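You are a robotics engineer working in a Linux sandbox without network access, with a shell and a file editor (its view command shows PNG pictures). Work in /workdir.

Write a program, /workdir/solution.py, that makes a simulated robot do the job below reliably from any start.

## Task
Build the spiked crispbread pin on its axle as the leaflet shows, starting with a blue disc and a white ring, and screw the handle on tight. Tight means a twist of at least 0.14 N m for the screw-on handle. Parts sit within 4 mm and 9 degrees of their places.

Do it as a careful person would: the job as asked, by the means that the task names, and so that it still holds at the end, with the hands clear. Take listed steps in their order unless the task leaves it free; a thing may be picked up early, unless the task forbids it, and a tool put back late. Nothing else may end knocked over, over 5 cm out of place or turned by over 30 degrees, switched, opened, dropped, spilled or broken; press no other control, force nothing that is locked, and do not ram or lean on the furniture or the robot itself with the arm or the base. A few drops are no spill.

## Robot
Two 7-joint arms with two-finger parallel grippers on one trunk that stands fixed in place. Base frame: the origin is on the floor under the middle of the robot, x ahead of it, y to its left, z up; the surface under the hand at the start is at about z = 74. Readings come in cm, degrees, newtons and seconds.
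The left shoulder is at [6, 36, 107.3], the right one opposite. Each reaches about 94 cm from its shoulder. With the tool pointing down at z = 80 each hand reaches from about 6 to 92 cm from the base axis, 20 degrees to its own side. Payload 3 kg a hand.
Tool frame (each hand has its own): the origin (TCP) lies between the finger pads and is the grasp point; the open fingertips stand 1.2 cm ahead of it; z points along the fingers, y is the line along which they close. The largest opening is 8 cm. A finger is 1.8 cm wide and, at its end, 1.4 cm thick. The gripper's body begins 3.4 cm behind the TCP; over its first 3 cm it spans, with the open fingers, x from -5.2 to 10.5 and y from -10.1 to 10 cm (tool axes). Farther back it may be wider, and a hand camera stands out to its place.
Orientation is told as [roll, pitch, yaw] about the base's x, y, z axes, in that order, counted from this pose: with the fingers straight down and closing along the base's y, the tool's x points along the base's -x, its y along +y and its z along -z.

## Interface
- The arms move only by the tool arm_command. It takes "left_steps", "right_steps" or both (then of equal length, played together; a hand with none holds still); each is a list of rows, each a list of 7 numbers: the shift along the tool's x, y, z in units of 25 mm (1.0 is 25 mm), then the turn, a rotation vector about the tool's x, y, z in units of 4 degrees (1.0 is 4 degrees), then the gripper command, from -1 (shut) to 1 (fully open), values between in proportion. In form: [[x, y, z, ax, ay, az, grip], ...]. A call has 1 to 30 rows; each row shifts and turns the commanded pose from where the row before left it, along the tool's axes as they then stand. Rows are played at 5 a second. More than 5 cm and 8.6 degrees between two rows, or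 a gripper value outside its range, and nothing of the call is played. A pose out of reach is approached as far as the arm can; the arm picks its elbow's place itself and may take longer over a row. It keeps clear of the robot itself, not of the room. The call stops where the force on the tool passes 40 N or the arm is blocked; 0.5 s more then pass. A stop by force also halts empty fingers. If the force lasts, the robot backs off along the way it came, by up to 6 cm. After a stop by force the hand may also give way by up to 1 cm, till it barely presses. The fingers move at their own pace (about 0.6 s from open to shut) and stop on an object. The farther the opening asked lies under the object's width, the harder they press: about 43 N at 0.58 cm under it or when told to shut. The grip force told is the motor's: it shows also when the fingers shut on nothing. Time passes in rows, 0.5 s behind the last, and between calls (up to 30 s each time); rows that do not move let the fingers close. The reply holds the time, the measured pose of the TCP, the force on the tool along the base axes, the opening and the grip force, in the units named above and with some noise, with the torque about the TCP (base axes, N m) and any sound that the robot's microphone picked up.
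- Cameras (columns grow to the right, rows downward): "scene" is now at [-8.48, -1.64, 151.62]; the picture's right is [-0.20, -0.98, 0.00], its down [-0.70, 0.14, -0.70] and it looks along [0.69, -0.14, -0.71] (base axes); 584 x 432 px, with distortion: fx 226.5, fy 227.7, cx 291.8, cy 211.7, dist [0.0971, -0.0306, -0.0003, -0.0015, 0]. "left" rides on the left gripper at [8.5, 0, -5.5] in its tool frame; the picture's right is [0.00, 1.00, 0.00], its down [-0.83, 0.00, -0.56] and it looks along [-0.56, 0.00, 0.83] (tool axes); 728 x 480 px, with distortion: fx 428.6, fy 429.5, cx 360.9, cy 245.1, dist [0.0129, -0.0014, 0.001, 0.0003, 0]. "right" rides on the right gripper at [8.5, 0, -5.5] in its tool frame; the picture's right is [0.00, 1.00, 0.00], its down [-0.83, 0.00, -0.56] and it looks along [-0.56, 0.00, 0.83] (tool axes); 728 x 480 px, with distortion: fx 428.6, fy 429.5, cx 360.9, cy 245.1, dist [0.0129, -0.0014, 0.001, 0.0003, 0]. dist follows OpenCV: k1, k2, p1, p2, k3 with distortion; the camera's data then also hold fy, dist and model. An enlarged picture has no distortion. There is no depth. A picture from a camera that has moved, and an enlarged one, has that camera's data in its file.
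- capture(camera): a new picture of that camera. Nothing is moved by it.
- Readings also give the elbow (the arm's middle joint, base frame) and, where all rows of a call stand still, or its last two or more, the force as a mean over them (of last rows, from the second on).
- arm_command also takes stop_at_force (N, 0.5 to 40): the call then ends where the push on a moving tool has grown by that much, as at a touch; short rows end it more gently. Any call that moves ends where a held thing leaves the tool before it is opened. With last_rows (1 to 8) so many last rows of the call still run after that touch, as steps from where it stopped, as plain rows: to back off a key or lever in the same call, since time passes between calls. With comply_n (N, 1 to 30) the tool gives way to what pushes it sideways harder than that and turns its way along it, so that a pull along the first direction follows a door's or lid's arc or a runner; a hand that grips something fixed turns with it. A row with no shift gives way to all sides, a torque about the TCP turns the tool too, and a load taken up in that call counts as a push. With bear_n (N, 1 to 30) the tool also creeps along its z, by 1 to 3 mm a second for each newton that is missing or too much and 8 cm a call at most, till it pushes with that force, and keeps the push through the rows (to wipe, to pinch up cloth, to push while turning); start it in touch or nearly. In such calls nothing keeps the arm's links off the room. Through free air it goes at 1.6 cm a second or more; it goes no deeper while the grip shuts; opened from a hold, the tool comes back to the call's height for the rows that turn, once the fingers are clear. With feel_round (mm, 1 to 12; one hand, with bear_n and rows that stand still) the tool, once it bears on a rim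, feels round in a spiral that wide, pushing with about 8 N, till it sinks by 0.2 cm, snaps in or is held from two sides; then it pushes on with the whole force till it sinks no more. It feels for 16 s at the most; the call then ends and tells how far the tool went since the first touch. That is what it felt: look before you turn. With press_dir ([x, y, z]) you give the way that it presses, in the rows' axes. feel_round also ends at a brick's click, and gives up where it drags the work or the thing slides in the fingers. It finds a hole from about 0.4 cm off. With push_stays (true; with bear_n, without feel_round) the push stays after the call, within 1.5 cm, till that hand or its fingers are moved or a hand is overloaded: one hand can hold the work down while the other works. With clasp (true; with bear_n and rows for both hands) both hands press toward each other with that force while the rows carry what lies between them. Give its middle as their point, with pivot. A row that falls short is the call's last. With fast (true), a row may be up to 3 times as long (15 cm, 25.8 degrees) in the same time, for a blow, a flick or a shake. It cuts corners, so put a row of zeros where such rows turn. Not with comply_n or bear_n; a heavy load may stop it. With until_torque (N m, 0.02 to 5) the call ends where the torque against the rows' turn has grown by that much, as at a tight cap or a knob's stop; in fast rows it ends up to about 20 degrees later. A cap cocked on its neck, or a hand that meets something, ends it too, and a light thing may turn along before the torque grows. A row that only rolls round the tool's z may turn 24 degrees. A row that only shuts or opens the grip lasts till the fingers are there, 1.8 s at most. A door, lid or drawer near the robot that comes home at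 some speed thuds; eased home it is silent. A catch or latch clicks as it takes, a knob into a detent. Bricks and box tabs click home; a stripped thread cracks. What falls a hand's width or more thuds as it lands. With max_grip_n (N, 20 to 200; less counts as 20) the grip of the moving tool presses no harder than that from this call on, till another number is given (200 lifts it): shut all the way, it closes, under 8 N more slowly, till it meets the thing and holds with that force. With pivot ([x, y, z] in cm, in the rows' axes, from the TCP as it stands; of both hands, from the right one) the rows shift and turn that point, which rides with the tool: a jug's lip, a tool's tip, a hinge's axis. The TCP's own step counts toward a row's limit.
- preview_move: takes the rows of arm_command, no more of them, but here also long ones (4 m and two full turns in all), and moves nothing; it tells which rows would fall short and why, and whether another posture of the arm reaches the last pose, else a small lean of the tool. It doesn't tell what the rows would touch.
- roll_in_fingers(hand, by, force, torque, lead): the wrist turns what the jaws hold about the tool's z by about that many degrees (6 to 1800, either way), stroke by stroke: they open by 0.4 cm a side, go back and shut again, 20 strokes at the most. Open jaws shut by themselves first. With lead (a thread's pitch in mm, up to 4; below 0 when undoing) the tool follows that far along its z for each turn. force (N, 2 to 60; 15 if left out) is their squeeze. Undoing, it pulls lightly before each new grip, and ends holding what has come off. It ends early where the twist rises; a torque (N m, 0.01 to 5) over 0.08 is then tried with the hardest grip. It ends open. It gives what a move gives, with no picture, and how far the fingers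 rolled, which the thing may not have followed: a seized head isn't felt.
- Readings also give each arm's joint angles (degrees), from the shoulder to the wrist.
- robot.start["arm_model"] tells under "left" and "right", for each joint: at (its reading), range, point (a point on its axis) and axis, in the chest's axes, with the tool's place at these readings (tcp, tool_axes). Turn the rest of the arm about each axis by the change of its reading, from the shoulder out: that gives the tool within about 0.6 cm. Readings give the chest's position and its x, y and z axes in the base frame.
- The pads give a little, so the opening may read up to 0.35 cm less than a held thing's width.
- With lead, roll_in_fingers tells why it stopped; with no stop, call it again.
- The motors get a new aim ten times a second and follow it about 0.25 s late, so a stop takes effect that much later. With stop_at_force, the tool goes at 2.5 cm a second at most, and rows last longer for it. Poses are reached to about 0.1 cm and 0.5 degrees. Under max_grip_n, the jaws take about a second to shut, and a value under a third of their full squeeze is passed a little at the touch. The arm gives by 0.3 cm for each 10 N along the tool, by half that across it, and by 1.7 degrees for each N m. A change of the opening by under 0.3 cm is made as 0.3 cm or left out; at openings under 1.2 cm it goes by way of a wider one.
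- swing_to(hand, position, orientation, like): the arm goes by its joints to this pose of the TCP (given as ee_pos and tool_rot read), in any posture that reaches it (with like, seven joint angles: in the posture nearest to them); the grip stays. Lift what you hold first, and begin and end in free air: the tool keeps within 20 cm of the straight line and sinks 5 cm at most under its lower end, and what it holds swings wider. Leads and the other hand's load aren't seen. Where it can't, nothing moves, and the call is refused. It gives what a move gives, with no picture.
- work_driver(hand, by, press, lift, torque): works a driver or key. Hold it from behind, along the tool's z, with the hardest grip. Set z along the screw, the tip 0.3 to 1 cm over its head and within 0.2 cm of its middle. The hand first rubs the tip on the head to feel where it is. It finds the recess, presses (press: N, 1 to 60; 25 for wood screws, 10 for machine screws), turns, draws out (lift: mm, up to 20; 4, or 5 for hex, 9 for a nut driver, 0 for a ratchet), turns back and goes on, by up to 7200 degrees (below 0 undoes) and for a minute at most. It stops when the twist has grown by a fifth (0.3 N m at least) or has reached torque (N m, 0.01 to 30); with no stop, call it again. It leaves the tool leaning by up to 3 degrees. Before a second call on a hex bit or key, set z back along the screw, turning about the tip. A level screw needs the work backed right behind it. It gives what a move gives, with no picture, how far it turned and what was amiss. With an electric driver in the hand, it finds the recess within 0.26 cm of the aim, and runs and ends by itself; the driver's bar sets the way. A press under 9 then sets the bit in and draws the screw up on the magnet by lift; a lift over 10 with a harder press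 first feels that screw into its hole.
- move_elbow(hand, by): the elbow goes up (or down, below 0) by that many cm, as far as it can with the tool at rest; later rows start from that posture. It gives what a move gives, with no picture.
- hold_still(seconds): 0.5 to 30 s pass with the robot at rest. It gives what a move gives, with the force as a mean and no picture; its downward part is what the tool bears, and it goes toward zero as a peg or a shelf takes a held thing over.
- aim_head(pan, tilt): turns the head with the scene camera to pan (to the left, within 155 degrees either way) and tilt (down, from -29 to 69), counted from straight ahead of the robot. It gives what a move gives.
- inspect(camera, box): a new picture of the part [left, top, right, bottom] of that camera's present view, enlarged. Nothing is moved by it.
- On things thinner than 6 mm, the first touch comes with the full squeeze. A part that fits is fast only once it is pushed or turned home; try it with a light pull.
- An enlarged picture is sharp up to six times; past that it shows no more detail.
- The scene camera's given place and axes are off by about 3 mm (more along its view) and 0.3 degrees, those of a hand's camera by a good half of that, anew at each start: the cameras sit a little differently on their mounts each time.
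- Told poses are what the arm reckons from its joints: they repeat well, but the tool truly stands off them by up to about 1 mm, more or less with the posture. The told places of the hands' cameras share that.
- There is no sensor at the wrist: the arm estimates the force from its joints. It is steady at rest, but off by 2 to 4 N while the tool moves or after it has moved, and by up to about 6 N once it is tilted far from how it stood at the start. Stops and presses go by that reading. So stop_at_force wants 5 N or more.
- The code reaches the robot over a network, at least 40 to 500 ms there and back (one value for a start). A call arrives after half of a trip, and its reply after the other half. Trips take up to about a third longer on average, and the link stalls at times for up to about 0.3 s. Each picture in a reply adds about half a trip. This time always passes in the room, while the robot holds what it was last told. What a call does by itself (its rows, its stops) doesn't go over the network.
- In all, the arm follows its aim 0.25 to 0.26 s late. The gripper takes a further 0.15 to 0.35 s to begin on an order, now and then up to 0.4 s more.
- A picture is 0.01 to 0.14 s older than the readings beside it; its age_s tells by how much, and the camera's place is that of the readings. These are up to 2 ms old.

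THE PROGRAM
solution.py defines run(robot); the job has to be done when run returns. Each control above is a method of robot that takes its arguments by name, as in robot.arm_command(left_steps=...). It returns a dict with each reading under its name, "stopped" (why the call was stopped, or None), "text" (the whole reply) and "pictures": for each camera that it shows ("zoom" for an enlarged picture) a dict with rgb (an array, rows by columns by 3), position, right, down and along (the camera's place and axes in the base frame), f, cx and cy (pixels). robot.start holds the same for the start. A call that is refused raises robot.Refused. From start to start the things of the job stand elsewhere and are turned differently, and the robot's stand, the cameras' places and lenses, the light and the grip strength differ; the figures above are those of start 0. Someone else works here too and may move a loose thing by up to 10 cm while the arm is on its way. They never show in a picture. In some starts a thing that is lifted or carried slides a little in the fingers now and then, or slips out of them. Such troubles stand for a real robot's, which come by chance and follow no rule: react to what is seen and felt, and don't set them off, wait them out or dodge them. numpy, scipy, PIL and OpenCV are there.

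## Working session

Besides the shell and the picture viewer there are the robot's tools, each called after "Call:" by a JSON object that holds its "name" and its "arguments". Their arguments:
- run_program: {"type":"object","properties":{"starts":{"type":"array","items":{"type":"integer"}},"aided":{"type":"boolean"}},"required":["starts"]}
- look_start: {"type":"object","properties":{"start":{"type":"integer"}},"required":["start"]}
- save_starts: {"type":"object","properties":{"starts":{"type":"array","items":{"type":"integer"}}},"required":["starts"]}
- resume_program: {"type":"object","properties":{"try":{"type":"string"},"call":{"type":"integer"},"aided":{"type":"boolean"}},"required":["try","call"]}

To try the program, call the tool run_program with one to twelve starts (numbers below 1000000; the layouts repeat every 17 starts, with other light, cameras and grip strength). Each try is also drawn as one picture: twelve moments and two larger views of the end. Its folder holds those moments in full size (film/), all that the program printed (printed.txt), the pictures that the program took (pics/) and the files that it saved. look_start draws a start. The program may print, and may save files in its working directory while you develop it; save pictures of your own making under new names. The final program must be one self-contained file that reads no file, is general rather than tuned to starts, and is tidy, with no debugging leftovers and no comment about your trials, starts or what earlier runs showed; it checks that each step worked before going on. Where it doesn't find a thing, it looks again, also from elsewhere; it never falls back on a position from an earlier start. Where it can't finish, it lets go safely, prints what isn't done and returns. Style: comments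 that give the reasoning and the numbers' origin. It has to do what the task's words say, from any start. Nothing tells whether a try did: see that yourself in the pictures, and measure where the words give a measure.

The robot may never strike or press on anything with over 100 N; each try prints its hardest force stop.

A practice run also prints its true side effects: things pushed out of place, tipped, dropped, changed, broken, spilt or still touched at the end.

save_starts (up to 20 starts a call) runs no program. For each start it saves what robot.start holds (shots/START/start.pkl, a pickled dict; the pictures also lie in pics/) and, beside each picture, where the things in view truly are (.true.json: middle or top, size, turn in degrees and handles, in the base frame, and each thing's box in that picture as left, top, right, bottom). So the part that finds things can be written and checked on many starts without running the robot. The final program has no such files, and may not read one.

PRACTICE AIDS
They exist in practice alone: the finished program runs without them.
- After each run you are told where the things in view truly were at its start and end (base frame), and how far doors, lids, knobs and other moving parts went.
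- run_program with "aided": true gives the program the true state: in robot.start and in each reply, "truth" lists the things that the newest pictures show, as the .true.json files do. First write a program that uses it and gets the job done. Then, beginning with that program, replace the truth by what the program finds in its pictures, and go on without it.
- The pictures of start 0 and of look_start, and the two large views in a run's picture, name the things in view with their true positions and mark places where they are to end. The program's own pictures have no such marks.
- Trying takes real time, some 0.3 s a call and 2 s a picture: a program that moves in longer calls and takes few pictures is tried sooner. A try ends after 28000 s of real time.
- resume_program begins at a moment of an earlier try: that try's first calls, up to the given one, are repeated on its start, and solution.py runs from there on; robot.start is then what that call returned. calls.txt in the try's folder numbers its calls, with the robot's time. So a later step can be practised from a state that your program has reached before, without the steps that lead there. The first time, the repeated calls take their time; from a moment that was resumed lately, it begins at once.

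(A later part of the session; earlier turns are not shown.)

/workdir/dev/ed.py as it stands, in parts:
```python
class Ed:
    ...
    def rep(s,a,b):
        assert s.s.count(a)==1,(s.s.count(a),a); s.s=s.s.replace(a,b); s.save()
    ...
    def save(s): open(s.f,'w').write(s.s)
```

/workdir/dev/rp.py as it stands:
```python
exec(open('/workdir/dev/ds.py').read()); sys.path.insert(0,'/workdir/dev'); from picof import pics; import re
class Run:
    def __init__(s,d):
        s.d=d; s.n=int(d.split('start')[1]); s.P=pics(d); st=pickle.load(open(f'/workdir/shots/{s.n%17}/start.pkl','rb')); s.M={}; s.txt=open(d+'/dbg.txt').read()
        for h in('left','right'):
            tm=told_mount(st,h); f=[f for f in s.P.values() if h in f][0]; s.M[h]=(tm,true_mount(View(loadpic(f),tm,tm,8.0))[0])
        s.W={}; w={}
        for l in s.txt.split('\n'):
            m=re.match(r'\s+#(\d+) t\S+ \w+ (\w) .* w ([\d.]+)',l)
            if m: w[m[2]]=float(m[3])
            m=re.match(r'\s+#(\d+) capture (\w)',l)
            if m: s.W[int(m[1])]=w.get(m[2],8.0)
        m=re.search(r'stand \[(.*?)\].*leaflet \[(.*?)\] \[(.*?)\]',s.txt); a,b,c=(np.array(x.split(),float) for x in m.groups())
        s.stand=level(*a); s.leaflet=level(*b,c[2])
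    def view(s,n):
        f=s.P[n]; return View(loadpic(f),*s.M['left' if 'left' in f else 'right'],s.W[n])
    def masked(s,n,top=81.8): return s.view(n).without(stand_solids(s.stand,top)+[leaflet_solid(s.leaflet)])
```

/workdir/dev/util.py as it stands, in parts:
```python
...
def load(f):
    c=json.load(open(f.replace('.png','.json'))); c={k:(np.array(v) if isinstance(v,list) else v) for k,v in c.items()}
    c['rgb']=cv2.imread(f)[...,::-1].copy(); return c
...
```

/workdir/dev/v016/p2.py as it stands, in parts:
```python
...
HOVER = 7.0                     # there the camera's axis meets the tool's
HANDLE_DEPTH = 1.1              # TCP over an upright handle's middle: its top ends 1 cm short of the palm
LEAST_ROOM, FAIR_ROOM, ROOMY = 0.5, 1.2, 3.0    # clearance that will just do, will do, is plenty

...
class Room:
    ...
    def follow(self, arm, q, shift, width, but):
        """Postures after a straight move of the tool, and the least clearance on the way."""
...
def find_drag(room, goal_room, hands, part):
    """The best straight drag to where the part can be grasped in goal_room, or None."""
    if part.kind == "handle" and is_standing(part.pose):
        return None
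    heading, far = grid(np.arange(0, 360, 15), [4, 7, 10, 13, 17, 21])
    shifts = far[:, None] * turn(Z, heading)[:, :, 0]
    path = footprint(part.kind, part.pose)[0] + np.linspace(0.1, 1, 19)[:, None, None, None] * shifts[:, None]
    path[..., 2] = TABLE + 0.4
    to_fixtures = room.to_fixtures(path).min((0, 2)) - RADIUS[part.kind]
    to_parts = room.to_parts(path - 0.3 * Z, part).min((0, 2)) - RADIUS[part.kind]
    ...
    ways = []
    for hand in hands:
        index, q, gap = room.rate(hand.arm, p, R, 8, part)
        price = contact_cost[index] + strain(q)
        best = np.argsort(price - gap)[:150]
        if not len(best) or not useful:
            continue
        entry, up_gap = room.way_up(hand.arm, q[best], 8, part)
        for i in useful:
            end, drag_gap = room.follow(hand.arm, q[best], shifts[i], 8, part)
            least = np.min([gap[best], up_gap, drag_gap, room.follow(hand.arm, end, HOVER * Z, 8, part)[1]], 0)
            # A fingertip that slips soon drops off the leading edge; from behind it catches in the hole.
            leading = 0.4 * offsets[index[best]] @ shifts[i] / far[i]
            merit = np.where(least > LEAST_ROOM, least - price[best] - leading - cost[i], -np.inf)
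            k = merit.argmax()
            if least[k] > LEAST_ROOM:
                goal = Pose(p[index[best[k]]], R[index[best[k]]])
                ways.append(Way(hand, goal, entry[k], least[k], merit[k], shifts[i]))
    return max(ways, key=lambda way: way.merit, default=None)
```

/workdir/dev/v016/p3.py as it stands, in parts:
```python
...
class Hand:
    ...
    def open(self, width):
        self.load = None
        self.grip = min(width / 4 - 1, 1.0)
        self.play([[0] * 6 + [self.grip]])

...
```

```bash
cd /workdir; cat dev/ed.py; cat dev/sim_job.py; cat dev/summ.py; cat dev/ctx.sh; cat dev/dbg.py; ls runs | tail -50
```

```text
class Ed:
    def __init__(s,f): s.f='/workdir/dev/'+f; s.s=open(s.f).read()
    def rep(s,a,b):
        assert s.s.count(a)==1,(s.s.count(a),a); s.s=s.s.replace(a,b); s.save()
    def between(s,a,b,new):
        i=s.s.index(a); j=s.s.index(b,i); s.s=s.s[:i]+new+s.s[j:]; s.save()
    def save(s): open(s.f,'w').write(s.s)
# planner-only run of the whole job with ideal execution; optional random nudges of the parts
exec(open('/workdir/dev/plan_test.py').read().split("if __name__")[0]); exec(open('/workdir/dev/p3.py').read())
class H:
    def __init__(s,h): s.name,s.arm=h.name,h.arm; s.parked=True; s.load=s.held=s.axle=None
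    posture=Hand.posture
class Sim(Job):
    def __init__(s,n,seed):
        s.room,hs=setup(n); s.hands=[H(h) for h in hs]; s.stacked=0; s.log=[]; s.minroom=9
        rng=np.random.default_rng(seed*100+n)
        if seed:
            for p in s.room.parts:
                if rng.random()<.4:
                    for _ in range(50):
                        d=rng.uniform(3,10)*turn(Z,rng.uniform(0,360))[:,0]; po=Pose(p.pose.p+d,turn(Z,rng.uniform(-40,40))@p.pose.R); f=footprint(p.kind,po)[0]*[1,1,0]+74.3*Z
                        if min(s.room.to_parts(f,p).min(),s.room.to_fixtures(f).min())>RADIUS[p.kind]+.7 and po.p[0]<p.pose.p[0]+3 and po.p[0]>38 and abs(po.p[1])<52: p.pose=po; break
        for h in s.hands:
            q=s.over_axle(h)
            if q is not None and q[3]>=45: h.axle=s.room.stand
    def use(s,w):
        s.minroom=min(s.minroom,w.room)
        for h in s.hands: h.parked=h is not w.hand
    def loose(s,k): return [p for p in s.room.parts if p.kind==k]
    def pick(s,part,way,only_to_move=False):
        s.use(way); way.hand.load=part; way.hand.held=way.goal.inverse()@part.pose; s.room.parts.remove(part); s.log.append(f'{way.hand.name[0].upper()}{part.kind[0]}')
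    def put_down(s,hand,places):
        kind=hand.load.kind; tools=[p@hand.held.inverse() for p in places]
        way=find_way(s.room,[hand],np.array([t.p for t in tools]),np.array([t.R for t in tools]),np.arange(len(tools))/len(tools),opening(kind)) if tools else None
        if not way: raise GiveUp(f'no room for {kind} ({len(places)} places)')
        s.use(way); pl=way.goal@hand.held; s.room.parts.append(Part(kind,pl,1)); hand.load=None; s.log[-1]+=f'>({pl.p[0]:.0f},{pl.p[1]:.0f})'
    def drag(s,part,way):
        s.use(way); part.pose=part.pose+way.shift; s.log.append(f'~{part.kind[0]}{length(way.shift):.0f}')
    def swing(s,hand,q): assert q is not None
    def set_on_stud(s,h): pass
    def add(s,k):
        s.open_up(); h=s.fetch(k); yaw=tool_yaw(s.on_axle(h,0,90 if k in RINGS else 5)); s.swing(h,s.over_axle(h,yaw)); h.load=None; s.stacked+=1; s.room.stack_top+=THICK[k]
for a in sys.argv[1:]:
    n,seed=(list(map(int,a.split(':')))+[0])[:2]; j=Sim(n,seed); t=time.time()
    try:
        for k in ORDER: j.add(k)
        j.mount_handle(); res='ok'
    except (GiveUp,Trouble) as e: res=f'FAIL {e} '+str([(p.kind,(p.pose.p-j.room.stand.p)[:2].round()) for p in j.room.parts if p.kind in str(e)])
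    print(a,len(j.builders()),res,f'room {j.minroom:.1f} {time.time()-t:.0f}s',' '.join(x for x in j.log if len(x)>2),flush=True)
import sys,re,numpy as np
for d in sys.argv[1:]:
    L=open(d+'/dbg.txt').read().split('\n'); print('==',d)
    Q={}; dz=[]; err=[]; Fm=(0,'')
    for i,l in enumerate(L):
        m=re.match(r'\s+fit\[(\w+)\].* moved \[(.*)\] q ([\d.]+)',l)
        if m:
            Q.setdefault(m[1],[]).append(float(m[3]))
            if m[1]=='sees_on_stack': dz.append(float(m[2].split()[2]))
        m=re.match(r'< check_load \[(.*?)\] \[(.*?)\](?: TRUE \[(.*?)\])?',l)
        if m and m[3]: err.append(np.array(m[1].split(),float)-np.array(m[3].split(),float))
        m=re.search(r' F \[(.*?)\]',l)
        if m:
            f=np.linalg.norm(np.array(m[1].split(','),float))
            if f>Fm[0]: Fm=(round(f,1),l[:22])
        if '!!' in l or 'heard' in l and 'thud' not in l: print('  ',i,l[:150])
    print('  minq',{k:(min(v),len(v)) for k,v in Q.items()},'dz',dz and (min(dz),max(dz)),'held err',np.abs(err).max(0).round(2) if err else '','Fmax',Fm)
    print('  drags',sum(l.startswith('> drag') for l in L),'puts',sum(l.startswith('> put_down') for l in L),'strokes',sum('bear_n\': 5' in l for l in L),'torques',[l.split()[-1] for l in L if l.startswith('< torque')],'min room',min(float(x) for l in L for x in re.findall(r'room ([\d.]+)',l)))
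#!/bin/bash
# ctx.sh run from to
sed -n "$2,$3p" runs/$1/dbg.txt | sed "s/{'stops so far[^}]*}//; s/{'like[^}]*}//" | cut -c1-${4:-210}


# ======== development hooks (never in the final file) ========
import pickle as _pk, traceback as _tb, time as _tm
_LOG=open('dbg.txt','w'); _N=[0]; _TRUTH=[None]; _VIEWS=[]
np.set_printoptions(precision=2,suppress=True,linewidth=200)
def _p(*a): print(*a,file=_LOG,flush=True)
def _ps(P):
    return f'{P.p} {Rotation.from_matrix(P.R).as_euler("xyz",degrees=True).round(1)}' if isinstance(P,Pose) else str(P)
class _Spy:
    def __init__(s,r): s._r=r; s.start=r.start; s.Refused=r.Refused
    def __getattr__(s,n):
        f=getattr(s._r,n)
        def g(**k):
            _N[0]+=1
            try: r=f(**k)
            except s.Refused as x: _p(f'  #{_N[0]} REFUSED {n} {str(x)[:250]}'); raise
            if r.get('truth'): _TRUTH[0]=r['truth']
            h=k.get('hand') or k.get('camera') or ('left' if 'left_steps' in k else 'right')
            if n=='hold_still': pass
            elif h+'_ee_pos' in r:
                o={a:(np.round(b,2).tolist() if a!='hand' else b) for a,b in k.items() if not a.endswith('steps') and a not in('hand','orientation','position')}
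                known=('stopped','text','time_s','chest position','chest axes','head pan, tilt','truth','pictures')
                ex={a:b for a,b in r.items() if a not in known and not a.startswith(('left_','right_')) and 'joints allow' not in a and not a.startswith('stop')}
                _p(f'  #{_N[0]} t{r["time_s"]} {n[:5]} {h[0]} n{len(k.get(h+"_steps",[]))}',r[h+'_ee_pos'],r[h+'_tool_rot'],'F',r[h+'_force'],'T',r[h+'_wrist_torque'][2],'w',r[h+'_gripper_width'],r[h+'_finger_force'],'q',np.round(r[h+'_joint angles']).astype(int).tolist(),o or '',(r['stopped'] or '')[:400 if 'limit' in (r['stopped'] or '') else 70],ex or '')
            else: _p(f'  #{_N[0]} {n} {h}')
            return r
        return g
def _wrap(cls,name,show=None):
    f=getattr(cls,name)
    def g(s,*a,**k):
        d=[f'{x.kind}@{x.pose.p}' if isinstance(x,Part) else f'way({x.hand.name} {_ps(Pose(x.goal.p,x.goal.R@FINGERS_DOWN))} room {x.room:.1f} shift {x.shift})' if isinstance(x,Way) else x if isinstance(x,str) else '' for x in a]
        _p(f'> {name}',*d)
        try: r=f(s,*a,**k)
        except Exception as e: _p(f'< {name} !! {e!r}'); raise
        if show: _p(f'< {name}',show(s,a,r))
        return r
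    setattr(cls,name,g)
_wrap(Job,'survey',lambda s,a,r:f'stand {_ps(s.room.stand)} leaflet {_ps(s.room.leaflet)} parts {len(s.room.parts)} mounts {[h.mount.p for h in s.hands]}')
_wrap(Job,'measure_axle',lambda s,a,r:f'{[_ps(h.axle) for h in s.hands]} parts {len(s.room.parts)}')
def _held(h):
    r=h.held; out=_ps(Pose(r.p,FINGERS_DOWN@r.R))
    T=[t for t in (_TRUTH[0] or []) if length(np.array(t['centre'])-(h.pose@r).p)<2]
    return out+''.join(f" TRUE {h.pose.inverse()(np.array(t['centre']))} tilt {t['tilt']}" for t in T)
_wrap(Job,'pick',lambda s,a,r:_held(a[1].hand)); _wrap(Job,'check_load',lambda s,a,r:_held(a[0]))
for _n in('add','drag','put_down','recover','mount_handle','set_on_stud','screw_handle','withdraw'): _wrap(Job,_n)
_wrap(Hand,'torque',lambda s,a,r:round(r,3))
_fit0=fit
def fit(views,shape,guess,play,reach=0.3):
    r=_fit0(views,shape,guess,play,reach)
    import sys
    c=sys._getframe(1).f_code.co_name
    if c in('pick','check_load','sees_on_stack','measure_axle','find_stud','handle_on_axle'): _p(f'    fit[{c}] {_ps(r[0])} moved {r[0].p-guess.p} q {r[1]:.2f}')
    return r
_run0=run
def run(robot):
    t=_tm.time(); c=_tm.process_time()
    try: _run0(_Spy(robot))
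    except Exception: _p(_tb.format_exc()); print(_tb.format_exc()[-700:])
    print(f'calls {_N[0]} wall {_tm.time()-t:.0f}s cpu {_tm.process_time()-c:.0f}s')
002_start3
003_start3
004_start3
005_start3
006_start3
007_start0
007_start11
007_start12
007_start15
007_start16
007_start4
007_start5
007_start9
008_start13
009_start13
010_start13
011_start13
012_start13
013_start0
013_start16
013_start4
014_start18
014_start19
014_start22
014_start23
014_start24
014_start25
014_start27
014_start29
015_start11
015_start13
015_start14
015_start15
015_start19
015_start23
015_start3
015_start9
016_start100
016_start101
016_start102
016_start103
016_start104
016_start105
016_start106
016_start107
016_start108
016_start109
016_start110
016_start115
```

```bash
cd /workdir; grep -H "Trying again" runs/01[3-6]_*/printed.txt | sed 's/runs\///; s/\/printed.txt//' | head -60; ls runs/016_start115 runs/016_start115/film
```

```text
013_start0:Trying again: the handle is no longer where it was seen.
013_start0:Trying again: there is no room to put the handle down.
013_start0:Trying again: the right arm's swing failed: it found no way there; nothing moved.
014_start19:Trying again: the handle isn't between the fingers.
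014_start19:Trying again: the handle isn't between the fingers.
014_start19:Trying again: the handle isn't between the fingers.
014_start19:Trying again: the handle isn't between the fingers.
014_start19:Trying again: the handle isn't between the fingers.
014_start19:Trying again: the handle isn't between the fingers.
014_start19:Trying again: the handle isn't between the fingers.
014_start19:Trying again: the handle isn't between the fingers.
014_start19:Trying again: the handle isn't between the fingers.
014_start19:Trying again: the handle isn't between the fingers.
014_start19:Trying again: the handle isn't between the fingers.
014_start19:Trying again: the handle isn't between the fingers.
014_start19:Trying again: the handle isn't between the fingers.
014_start19:Trying again: the handle isn't between the fingers.
014_start19:Trying again: the handle isn't between the fingers.
014_start19:Trying again: the handle isn't between the fingers.
014_start19:Trying again: the handle isn't between the fingers.
014_start19:Trying again: the handle isn't between the fingers.
014_start19:Trying again: the handle isn't between the fingers.
014_start19:Trying again: the handle isn't between the fingers.
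014_start19:Trying again: the handle isn't between the fingers.
014_start19:Trying again: the handle isn't between the fingers.
014_start19:Trying again: the handle isn't between the fingers.
014_start19:Trying again: the handle isn't between the fingers.
014_start19:Trying again: the handle isn't between the fingers.
014_start19:Trying again: the handle isn't between the fingers.
014_start19:Trying again: the handle isn't between the fingers.
014_start19:Trying again: the handle isn't between the fingers.
014_start19:Trying again: the handle isn't between the fingers.
014_start19:Trying again: the handle isn't between the fingers.
014_start19:Trying again: the handle isn't between the fingers.
014_start19:Trying again: the handle isn't between the fingers.
014_start19:Trying again: the handle isn't between the fingers.
014_start19:Trying again: the handle isn't between the fingers.
014_start19:Trying again: the handle isn't between the fingers.
014_start19:Trying again: the handle isn't between the fingers.
014_start19:Trying again: the handle isn't between the fingers.
014_start19:Trying again: the handle isn't between the fingers.
014_start19:Trying again: the handle isn't between the fingers.
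014_start19:Trying again: the handle isn't between the fingers.
014_start19:Trying again: the handle isn't between the fingers.
014_start19:Trying again: the handle isn't between the fingers.
014_start19:Trying again: the handle isn't between the fingers.
014_start19:Trying again: the handle isn't between the fingers.
014_start19:Trying again: the handle isn't between the fingers.
014_start19:Trying again: the handle isn't between the fingers.
014_start19:Trying again: the handle isn't between the fingers.
014_start22:Trying again: the handle is no longer where it was seen.
014_start22:Trying again: the handle is no longer where it was seen.
014_start22:Trying again: the handle is no longer where it was seen.
014_start22:Trying again: the handle is no longer where it was seen.
014_start22:Trying again: the handle is no longer where it was seen.
014_start22:Trying again: the handle is no longer where it was seen.
014_start22:Trying again: the handle is no longer where it was seen.
014_start22:Trying again: the handle is no longer where it was seen.
014_start22:Trying again: the handle is no longer where it was seen.
014_start22:Trying again: the handle is no longer where it was seen.
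runs/016_start115:
calls.txt
dbg.txt
film
film.png
pics
printed.txt
solution.py

runs/016_start115/film:
00_0s.png
01_46s.png
02_68s.png
03_101s.png
04_149s.png
05_213s.png
06_269s.png
07_374s.png
08_517s.png
09_674s.png
10_754s.png
11_846s.png
```

```bash
cd /workdir; python - <<'E'
import sys; sys.path.insert(0,'dev')
from ed import Ed
e=Ed('p2.py')
e.rep('''        for i in useful:
            end, drag_gap = room.follow(hand.arm, q[best], shifts[i], 8, part)
            least = np.min([gap[best], up_gap, drag_gap, room.follow(hand.arm, end, HOVER * Z, 8, part)[1]], 0)
            # A fingertip that slips soon drops off the leading edge; from behind it catches in the hole.
''','''        for i in useful:
            leg = shifts[i] * min(1, LONGEST_LEG / far[i])
            end, leg_gap = room.follow(hand.arm, q[best], leg, 8, part)
            onward = [room.follow(hand.arm, end, move, 8, part)[1] for move in (HOVER * Z, shifts[i] - leg)]
            least = np.min([gap[best], up_gap, leg_gap, *onward], 0)
            # The fingertip slips forward, so on the leading side it would soon drop off the edge.
''')
e.rep("merit[k], shifts[i]))","merit[k], leg))")
e.rep('''LEAST_ROOM, FAIR_ROOM''','''LONGEST_LEG = 7.0               # of a drag: the fingertip slips by up to a tenth, and mustn't wedge in a hole
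LEAST_ROOM, FAIR_ROOM''')
e.rep('''"""The best straight drag to where the part can be grasped in goal_room, or None."""''','''"""The first leg of the best straight drag to where the part can be grasped in goal_room, or None."""''')
E
export OMP_NUM_THREADS=1; (python dev/sim_job.py 0 1 2 3 4 5 6 7 8 > /tmp/simA.txt 2>&1 &) ; timeout 570 python dev/sim_job.py 9 10 11 12 13 14 15 16 > /tmp/simB.txt 2>&1; cat /tmp/simA.txt /tmp/simB.txt
```

```text
0 1 ok room 0.8 71s ~s4 ~s7 ~g7 ~g7 ~g7 ~g4 Ls>(50,0) Ld>(50,0) Rh>(50,0)
1 2 ok room 1.3 39s ~d7 Rh>(42,4)
2 2 ok room 2.6 37s ~s7 Rh>(42,16) Rh>(56,-32)
3 2 ok room 3.0 60s ~s4 ~w7 ~d7 ~d4 Rh>(48,0) Rh>(48,0)
4 2 ok room 2.2 56s ~w4 ~s7 ~s4 ~d4 Rh>(44,-0)
5 2 ok room 1.6 55s Rs>(42,16) ~w7 ~w7 Lh>(50,12) Lh>(50,12)
9 2 ok room 1.3 37s ~s7 Lh>(56,16) Lh>(50,12)
10 2 ok room 2.1 38s ~w7 ~h7 Rh>(44,0) Lh>(44,-0)
11 2 ok room 1.7 43s ~w4 ~g7 ~g4 Rh>(48,-0) Lh>(48,0)
12 2 ok room 1.7 42s ~w7 Rs>(42,16) Lg>(56,42) Rh>(42,10) Lh>(52,16)
13 2 ok room 1.5 24s Rh>(54,-20)
14 2 ok room 1.6 44s ~w7 ~s7 Rh>(42,14) Lh>(42,-14)
15 2 ok room 1.9 39s ~g7 Rs>(70,-44) ~h7 ~h7 Lh>(50,12) Lh>(50,12)
16 2 ok room 1.5 68s ~s7 ~s4 ~g4 ~g7 ~g7 Rh>(48,0)
```

```bash
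cd /workdir; grep -n "slipped" runs/01[3-6]_*/dbg.txt | cut -c1-150
```

```text
runs/014_start24/dbg.txt:570:< add !! Trouble('the disc slipped out of the fingers')
runs/014_start25/dbg.txt:110:< add !! Trouble('the disc slipped out of the fingers')
runs/016_start103/dbg.txt:365:< add !! Trouble('the green slipped out of the fingers')
```

```bash
cd /workdir; cat runs/016_start115/printed.txt runs/016_start103/printed.txt; grep -n '!!' runs/016_start115/dbg.txt; dev/ctx.sh 016_start103 345 400 200; cat /tmp/simA.txt | tail -3
```

```text
Trying again: the white isn't between the fingers.
Trying again: the left hand didn't get through: stopped in row 7 (left hand): the held thing left the tool; the commanded pose is now the measured one.
Trying again: the left hand didn't get through: stopped in row 13 (left hand): the held thing left the tool; the commanded pose is now the measured one.
Done: 13 parts are on the axle and the handle took a twist of 0.43 N m.
calls 485 wall 2134s cpu 61s
Trying again: the green slipped out of the fingers.
Done: 13 parts are on the axle and the handle took a twist of 0.46 N m.
calls 487 wall 2095s cpu 84s
60:< pick !! Trouble("the white isn't between the fingers")
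61:< add !! Trouble("the white isn't between the fingers")
314:< pick !! Trouble("the left hand didn't get through: stopped in row 7 (left hand): the held thing left the tool; the commanded pose is now the measured one")
315:< add !! Trouble("the left hand didn't get through: stopped in row 7 (left hand): the held thing left the tool; the commanded pose is now the measured one")
415:< pick !! Trouble("the left hand didn't get through: stopped in row 13 (left hand): the held thing left the tool; the commanded pose is now the measured one")
416:< add !! Trouble("the left hand didn't get through: stopped in row 13 (left hand): the held thing left the tool; the commanded pose is now the measured one")
  #247 t477.8 arm_c l n16 [66.74, 18.19, 75.22] [0.1, 0.0, -12.1] F [1.0, -0.8, 2.1] T 0.09 w 7.0 0.0 q [16, 43, 0, 106, 0, 31, 5] {'stop_at_force': 7} stopped in row 16 (left hand): the force on the 
  #248 t478.7 arm_c l n1 [66.75, 18.3, 75.33] [0.1, -0.1, -12.1] F [1.5, -1.4, 1.0] T 0.04 w 7.01 0.1 q [16, 43, 0, 106, 0, 31, 4]   
  #249 capture left
    fit[pick] [66.78 18.28 74.54] [  0.   0. -12.] moved [ 0.05 -0.01 -0.01] q 0.82
  #250 t480.7 arm_c l n1 [66.74, 18.31, 75.33] [-0.4, 0.2, -12.1] F [1.4, 0.1, 0.4] T 0.0 w 5.5 33.1 q [16, 43, 1, 106, 0, 31, 4] {'max_grip_n': 35}  
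  #251 t484.0 arm_c l n13 [66.67, 18.13, 105.05] [-0.4, 0.2, -12.1] F [1.2, -0.7, 0.3] T 0.0 w 5.5 33.2 q [15, 16, 1, 101, 0, 64, 4]   
< pick [-0.05  0.    0.79] [ 0.4 -0.2  0.1]
  #252 t485.8 swing l n0 [62.36, -8.76, 105.06] [0.1, 0.3, -0.6] F [1.3, -2.7, 0.6] T 0.13 w 2.85 0.2 q [38, 33, 1, 74, 0, 73, 38]  stopped (left hand): the held thing left the tool; the commanded pos
  #253 t487.4 arm_c l n1 [62.52, -8.51, 105.06] [0.1, 0.3, -0.5] F [1.2, -2.4, 0.4] T 0.01 w 7.01 0.1 q [38, 33, 1, 74, 0, 73, 38]   
  #254 capture left
    fit[sees_on_stack] [ 61.84 -10.01  92.97] [ 0.  -0.   0.4] moved [-0.04  0.01 -0.23] q 0.38
  #255 t490.2 swing l n0 [61.84, -10.1, 104.98] [0.0, 0.2, -60.4] F [1.0, -1.1, 1.9] T 0.02 w 7.01 0.1 q [39, 34, 1, 73, -1, 73, -20]   
  #256 capture left
    fit[sees_on_stack] [61.89 -9.98 93.01] [-0.1 -0.1 -2.3] moved [ 0.    0.05 -0.18] q 0.30
  #257 t493.0 swing l n0 [61.85, -10.01, 105.05] [0.0, 0.0, 0.0] F [0.1, -1.7, 0.6] T -0.03 w 7.01 0.0 q [40, 34, -1, 73, 1, 73, 39]   
  #258 capture left
    fit[sees_on_stack] [ 61.82 -10.    93.05] [-0.1 -0.   0.4] moved [-0.06  0.03 -0.15] q 0.35
  #259 t498.1 swing l n0 [61.88, -10.02, 105.05] [0.0, 0.0, -149.9] F [0.9, -2.0, 0.6] T 0.02 w 7.01 0.1 q [39, 34, 1, 73, 0, 73, -110]   
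  #260 capture left
    fit[sees_on_stack] [ 61.92 -10.    92.96] [-0.   0.1 -0. ] moved [ 0.04  0.03 -0.23] q 0.26
< add !! Trouble('the green slipped out of the fingers')
> recover
  #261 t500.0 arm_c l n1 [61.88, -10.02, 105.05] [0.0, 0.0, -149.9] F [0.9, -2.0, 0.7] T 0.04 w 8.0 0.0 q [39, 34, 1, 73, 0, 73, -110]   
  #262 capture left
> add green
> drag green@[83.48  9.96 74.55] way(left [85.97 13.83 76.96] [ -7.  15. 165.] room 3.0 shift [-2.83  2.83  0.  ])
  #263 t507.7 swing l n0 [85.96, 13.89, 105.05] [-7.1, 15.2, 164.9] F [0.3, -1.7, -0.5] T 0.16 w 8.0 0.1 q [16, 52, 2, 47, -10, 67, -174]   
  #264 t510.5 arm_c l n11 [85.9, 13.74, 83.92] [-7.0, 14.7, 165.0] F [0.8, -2.7, 1.6] T 0.09 w 8.0 0.0 q [16, 64, 0, 57, -11, 46, -171]   
  #265 capture left
  #266 t512.2 arm_c l n3 [86.33, 13.87, 78.42] [-7.1, 15.0, 165.0] F [0.9, -1.9, 0.9] T 0.04 w 8.0 0.1 q [16, 72, 0, 50, -11, 44, -171]   
  #267 t515.8 arm_c l n14 [86.53, 13.81, 77.07] [-6.4, 15.1, 164.9] F [2.2, -2.6, 3.0] T 0.2 w 8.0 0.1 q [16, 75, 1, 47, -11, 44, -171] {'stop_at_force': 7} stopped in row 14 (left hand): the force on
  #268 t517.6 arm_c l n6 [83.66, 16.57, 77.02] [-6.1, 15.3, 165.4] F [2.9, -3.9, 6.3] T 0.0 w 8.0 0.0 q [14, 64, 1, 68, -12, 34, -170] {'bear_n': 8, 'press_dir': [-0.26, 0.11, 0.96]}  
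  #269 t519.1 arm_c l n4 [83.58, 16.59, 83.54] [-6.6, 15.1, 165.2] F [0.8, -2.1, 1.9] T 0.04 w 8.0 0.1 q [14, 56, 2, 72, -13, 38, -170]   
  #270 capture left
  #271 t520.6 arm_c l n2 [86.39, 13.95, 83.98] [-7.1, 15.0, 165.2] F [0.1, -1.3, 2.6] T 0.06 w 8.0 0.1 q [15, 65, 2, 54, -13, 47, -170]   
> pick green@[81.33 12.49 74.53] way(left [81.33 12.49 75.3 ] [ 0.   0.  -6.3] room 3.0 shift None)
  #272 t523.7 arm_c l n9 [85.93, 13.69, 105.05] [-7.1, 15.1, 165.1] F [0.8, -1.2, 0.9] T 0.24 w 7.1 0.0 q [15, 52, 5, 46, -12, 67, -173]   
  #273 t528.9 swing l n0 [75.58, 14.29, 104.99] [-0.1, 0.2, -6.3] F [-0.8, -1.9, 2.2] T 0.13 w 7.1 0.0 q [18, 35, -1, 71, 1, 74, 10]   
  #274 t532.1 arm_c l n12 [81.43, 12.51, 82.3] [0.0, -0.1, -6.4] F [-0.7, -1.2, 0.0] T -0.07 w 7.1 0.0 q [18, 66, -1, 51, 1, 63, 11]   
  #275 capture left
  #276 t533.8 arm_c l n3 [81.21, 12.49, 77.11] [0.0, -0.2, -6.4] F [1.0, -1.2, 0.8] T 0.0 w 7.1 0.1 q [18, 71, -1, 49, 1, 60, 11]   
  #277 t537.6 arm_c l n17 [81.15, 12.42, 75.21] [0.0, -0.1, -6.4] F [1.0, -1.5, 2.0] T -0.05 w 7.1 0.0 q [18, 74, -1, 47, 1, 60, 11] {'stop_at_force': 7} stopped in row 16 (left hand): the force on th
  #278 t538.4 arm_c l n1 [81.2, 12.54, 75.34] [0.0, -0.1, -5.9] F [0.2, -1.5, 1.0] T -0.13 w 7.1 0.1 q [18, 74, -1, 47, 1, 59, 11]   
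  #279 t539.3 arm_c l n1 [81.08, 12.45, 75.3] [0.0, 0.4, -6.4] F [1.8, -2.3, 0.1] T 0.12 w 7.1 0.1 q [18, 74, -1, 46, 1, 60, 11]   
  #280 capture left
    fit[pick] [81.17 12.48 74.52] [ 0.   0.  53.6] moved [ 0.04  0.03 -0.01] q 0.83
  #281 t540.5 arm_c l n1 [81.2, 12.43, 75.35] [0.0, -0.1, -6.4] F [2.5, -2.4, 1.3] T 0.15 w 7.1 0.2 q [18, 74, -1, 47, 1, 60, 11]   
  #282 t542.0 arm_c l n1 [81.19, 12.43, 75.32] [0.0, -0.1, -6.4] F [2.2, -2.2, 0.2] T 0.02 w 5.5 32.1 q [18, 74, -1, 47, 1, 60, 11] {'max_grip_n': 35}  
  #283 t545.2 arm_c l n13 [75.54, 14.24, 104.96] [0.0, -0.1, -6.4] F [0.3, -1.0, 0.2] T 0.04 w 5.5 33.2 q [18, 35, 0, 71, 0, 74, 11]   
< pick [0.02 0.   0.8 ] [ 0.1  0.1 60. ]
  #284 t547.5 swing l n0 [61.87, -10.07, 105.08] [-0.1, 0.3, 29.9] F [2.0, -3.1, 0.8] T -0.12 w 5.5 33.3 q [40, 34, -1, 73, 1, 73, 69]   
  #285 t549.0 arm_c l n4 [61.91, -9.95, 98.78] [-0.1, -0.3, 30.2] F [1.2, -0.7, 1.0] T 0.1 w 5.5 33.3 q [40, 36, -1, 79, 0, 65, 69]   
> check_load 
  #286 capture left
    fit[check_load] [ 0.   -0.01  0.8 ] [-179.9   -0.2  120.1] moved [-0.02 -0.01  0.  ] q 0.81
< check_load [ 0.   -0.01  0.8 ] [ 0.1  0.2 59.9]
3 2 ok room 3.0 60s ~s4 ~w7 ~d7 ~d4 Rh>(48,0) Rh>(48,0)
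4 2 ok room 2.2 56s ~w4 ~s7 ~s4 ~d4 Rh>(44,-0)
5 2 ok room 1.6 55s Rs>(42,16) ~w7 ~w7 Lh>(50,12) Lh>(50,12)
```

```bash
cd /workdir; grep -n "held thing left" runs/01[3-6]_*/dbg.txt | grep -v '!!' | cut -c1-170; echo; grep -n "^> pick\|^> drag" runs/016_start103/dbg.txt | grep green | cut -c1-60;  echo; dev/ctx.sh 016_start115 309 320 170;  dev/ctx.sh 016_start115 410 422 170; grep -n "^> pick\|^> drag" runs/016_start115/dbg.txt | cut -c1-50; cat /tmp/simA.txt | tail -3
```

```text
runs/014_start24/dbg.txt:318:  #212 t430.7 arm_c l n13 [46.8, -8.55, 84.21] [-0.1, 0.3, 0.0] F [0.1, 0.5, -1.8] T -0.1 w 1.36 0.1 q [47, 29, 1, 115, 0, 36, 48]  stopped i
runs/014_start24/dbg.txt:557:  #342 t647.3 swing r n0 [67.76, -12.13, 104.98] [-0.2, 0.2, 0.3] F [-0.6, 1.0, 0.5] T 0.01 w 3.51 0.0 q [21, 21, 0, 93, 0, 66, 21] {'like': 
runs/014_start25/dbg.txt:97:  #77 t176.7 swing r n0 [56.99, -24.66, 105.18] [0.0, 0.4, -0.2] F [-0.9, 0.8, -0.4] T 0.02 w 0.25 0.0 q [9, -3, 3, 125, 0, 58, 12] {'like': [
runs/014_start25/dbg.txt:455:  #334 t662.8 arm_c r n13 [62.65, -15.08, 104.95] [0.1, -0.1, -40.4] F [-1.5, 1.6, -0.5] T 0.04 w 4.49 0.1 q [21, 11, 0, 108, 0, 61, 61]  sto
runs/016_start103/dbg.txt:352:  #252 t485.8 swing l n0 [62.36, -8.76, 105.06] [0.1, 0.3, -0.6] F [1.3, -2.7, 0.6] T 0.13 w 2.85 0.2 q [38, 33, 1, 74, 0, 73, 38] {'like': 
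runs/016_start115/dbg.txt:313:  #208 t352.2 arm_c l n13 [47.32, -18.82, 89.9] [-0.2, 0.2, -11.0] F [-1.7, -1.3, -1.4] T 0.21 w 3.13 0.1 q [51, 35, 2, 94, -1, 51, 42]  sto
runs/016_start115/dbg.txt:414:  #279 t467.2 arm_c l n13 [63.5, 38.75, 102.82] [0.4, 0.2, 0.1] F [-1.4, -1.0, -0.5] T 0.02 w 3.32 0.2 q [-2, 7, -1, 116, 0, 57, -2]  stoppe

122:> pick green@[45.07  4.28 74.55] way(right [45.07  4.28 
232:> pick green@[55.85 12.67 74.55] way(left [55.85 12.67 7
340:> pick green@[66.78 18.26 74.54] way(left [66.78 18.26 7
370:> drag green@[83.48  9.96 74.55] way(left [85.97 13.83 7
380:> pick green@[81.33 12.49 74.53] way(left [81.33 12.49 7

  #205 t348.7 arm_c l n1 [47.37, -18.77, 75.38] [-0.3, -0.1, -10.9] F [-1.7, -1.0, 1.0] T 0.16 w 6.99 0.0 q [52, 50, 1, 92, -1, 38, 43]   
  #206 capture left
    fit[pick] [ 47.32 -18.74  74.59] [ 0.   0.  33.9] moved [ 0.    0.   -0.01] q 0.77
  #207 t350.3 arm_c l n1 [47.28, -18.77, 75.37] [-0.3, -0.1, -10.9] F [-1.4, -1.2, 0.8] T 0.13 w 5.51 31.8 q [52, 50, 1, 92, -1, 38, 43] {'max_grip_n': 35}  
  #208 t352.2 arm_c l n13 [47.32, -18.82, 89.9] [-0.2, 0.2, -11.0] F [-1.7, -1.3, -1.4] T 0.21 w 3.13 0.1 q [51, 35, 2, 94, -1, 51, 42]  stopped in row 7 (left hand): the
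< pick !! Trouble("the left hand didn't get through: stopped in row 7 (left hand): the held thing left the tool; the commanded pose is now the measured one")
< add !! Trouble("the left hand didn't get through: stopped in row 7 (left hand): the held thing left the tool; the commanded pose is now the measured one")
> recover
  #209 t354.1 arm_c l n7 [47.34, -18.83, 104.97] [-0.2, 0.1, -11.0] F [-1.0, -1.4, -0.9] T 0.08 w 0.0 33.2 q [51, 26, 2, 86, -1, 68, 42]   
  #210 t355.7 arm_c l n1 [47.34, -18.83, 104.97] [-0.2, 0.1, -11.0] F [-1.1, -1.3, -0.8] T 0.08 w 7.99 0.1 q [51, 26, 2, 86, -1, 68, 42]   
  #211 capture left
> add white
  #276 t462.5 arm_c l n1 [63.62, 38.67, 75.36] [0.4, 0.4, 0.1] F [-0.6, -0.7, -1.2] T 0.12 w 6.99 0.0 q [-2, 37, -1, 119, 0, 25, -2]   
  #277 capture left
    fit[pick] [63.67 38.68 74.45] [0. 0. 0.] moved [ 0.01  0.   -0.03] q 1.00
  #278 t464.2 arm_c l n1 [63.71, 38.65, 75.35] [0.4, 0.4, 0.1] F [-0.4, -1.1, -1.5] T 0.13 w 5.67 31.6 q [-2, 37, -1, 118, 0, 25, -2] {'max_grip_n': 35}  
  #279 t467.2 arm_c l n13 [63.5, 38.75, 102.82] [0.4, 0.2, 0.1] F [-1.4, -1.0, -0.5] T 0.02 w 3.32 0.2 q [-2, 7, -1, 116, 0, 57, -2]  stopped in row 13 (left hand): the h
< pick !! Trouble("the left hand didn't get through: stopped in row 13 (left hand): the held thing left the tool; the commanded pose is now the measured one")
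< add !! Trouble("the left hand didn't get through: stopped in row 13 (left hand): the held thing left the tool; the commanded pose is now the measured one")
> recover
  #280 t468.2 arm_c l n2 [63.63, 38.64, 105.0] [0.5, -0.1, 0.1] F [0.1, -0.8, 0.3] T 0.17 w 0.0 15.5 q [-2, 6, -1, 114, 0, 60, -2]   
  #281 t469.7 arm_c l n1 [63.65, 38.65, 105.02] [0.4, 0.0, 0.1] F [0.1, -0.7, 0.2] T 0.12 w 7.99 0.0 q [-2, 6, -1, 114, 0, 60, -2]   
  #282 capture left
> add disc
> pick disc@[69.47 34.82 74.39] way(left [69.47 34.82 75.3 ] [0. 0. 0.] room 3.0 shift None)
22:> pick disc@[ 62.94 -16.28  74.41] way(right [ 
49:> pick white@[44.7  10.89 74.55] way(right [44.
67:> pick white@[42.21  3.01 74.55] way(right [42.
93:> pick spacer@[ 73.55 -21.07  74.4 ] way(right 
137:> pick green@[49.67 38.29 74.55] way(left [49.
165:> pick spacer@[57.38 19.57 74.4 ] way(left [57
190:> pick white@[42.4  -8.9  74.54] way(left [42.
217:> pick spacer@[47.89 21.7  74.4 ] way(left [47
244:> pick green@[70.29 17.54 74.55] way(left [70.
272:> pick spacer@[77.26 -4.39 74.41] way(right [7
301:> pick white@[ 47.35 -18.78  74.53] way(left [
321:> pick white@[ 47.27 -18.51  74.54] way(left [
347:> pick spacer@[70.18 -2.74 74.4 ] way(right [7
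377:> pick green@[53.36 -1.88 74.54] way(right [53
402:> pick disc@[63.62 38.66 74.44] way(left [63.6
422:> pick disc@[69.47 34.82 74.39] way(left [69.4
449:> pick handle@[ 72.71 -12.29  75.53] way(right
477:> pick handle@[ 53.87 -20.37  77.53] way(right
3 2 ok room 3.0 60s ~s4 ~w7 ~d7 ~d4 Rh>(48,0) Rh>(48,0)
4 2 ok room 2.2 56s ~w4 ~s7 ~s4 ~d4 Rh>(44,-0)
5 2 ok room 1.6 55s Rs>(42,16) ~w7 ~w7 Lh>(50,12) Lh>(50,12)
```

```bash
cd /workdir; cat /tmp/simA.txt | tail -3; grep -n "white\|green" dev/plan_test.py dev/ds.py dev/rp.py dev/draglog.py dev/summ.py | cut -c1-200; ls shots | head -30; ls shots/3 shots/3/pics; ls runs/016_start101/pics | head -8
```

```text
4 2 ok room 2.2 56s ~w4 ~s7 ~s4 ~d4 Rh>(44,-0)
5 2 ok room 1.6 55s Rs>(42,16) ~w7 ~w7 Lh>(50,12) Lh>(50,12)
6 1 ok room 1.2 61s Rs>(42,0) ~w4 ~d4 ~g4 ~s7 ~s7 Rs>(48,0) Rw>(48,0) Rs>(48,0) Rh>(48,0) Lh>(48,0)
dev/ds.py:23:KIND={'end disc':'disc','white spiked ring':'white','green spiked ring':'green','ring spacer':'spacer','screw-on handle':'handle','pin axle':'axle'}
0
1
10
11
12
13
14
15
16
2
3
4
5
6
7
8
9
shots/3:
pics
start.pkl

shots/3/pics:
000_left.json
000_left.png
000_left.true.json
000_right.json
000_right.png
000_right.true.json
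000_scene.json
000_scene.png
000_scene.true.json
000_left.json
000_left.png
000_right.json
000_right.png
000_scene.json
000_scene.png
002_right.json
002_right.png
```

```bash
cd /workdir; sleep 45; cat /tmp/simA.txt | tail -3; python - <<'E'
import sys,glob,os
from PIL import Image
fs=[]
for d in sorted(glob.glob('runs/016_*'))+['runs/015_start9','runs/015_start11','runs/015_start14']:
    p=sorted(glob.glob(d+'/pics/00[1-5]_*.png'))
    fs.append(p[0])
W=Image.new('RGB',(5*364,3*160))
for i,f in enumerate(fs):
    W.paste(Image.open(f).crop((0,0,728,320)).resize((364,160)),((i%5)*364,(i//5)*160))
W.save('/tmp/leaf.png')
W=Image.new('RGB',(6*300,3*220))
import json
for n in range(17):
    t=json.load(open(f'shots/{n}/pics/000_scene.true.json'))
    T=t if isinstance(t,list) else t.get('things',t)
    if n==0: print([x.get('name') for x in T])
    im=Image.open(f'shots/{n}/pics/000_scene.png')
    ax=[x for x in T if 'axle' in x['name']][0]; b=ax['box']; cx=(b[0]+b[2])/2
    W.paste(im.crop((cx-75,b[1]-75,cx+75,b[1]+35)).resize((300,220),Image.LANCZOS),((n%6)*300,(n//6)*220))
W.save('/tmp/leaf2.png')
E
```

```text
5 2 ok room 1.6 55s Rs>(42,16) ~w7 ~w7 Lh>(50,12) Lh>(50,12)
6 1 ok room 1.2 61s Rs>(42,0) ~w4 ~d4 ~g4 ~s7 ~s7 Rs>(48,0) Rw>(48,0) Rs>(48,0) Rh>(48,0) Lh>(48,0)
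7 2 ok room 1.3 43s ~g7 ~g4 ~w4 Lh>(46,2)
['end disc', 'white spiked ring', 'ring spacer', 'green spiked ring', 'ring spacer', 'white spiked ring', 'ring spacer', 'green spiked ring', 'ring spacer', 'white spiked ring', 'ring spacer', 'green spiked ring', 'end disc', 'screw-on handle', 'pin axle']
```

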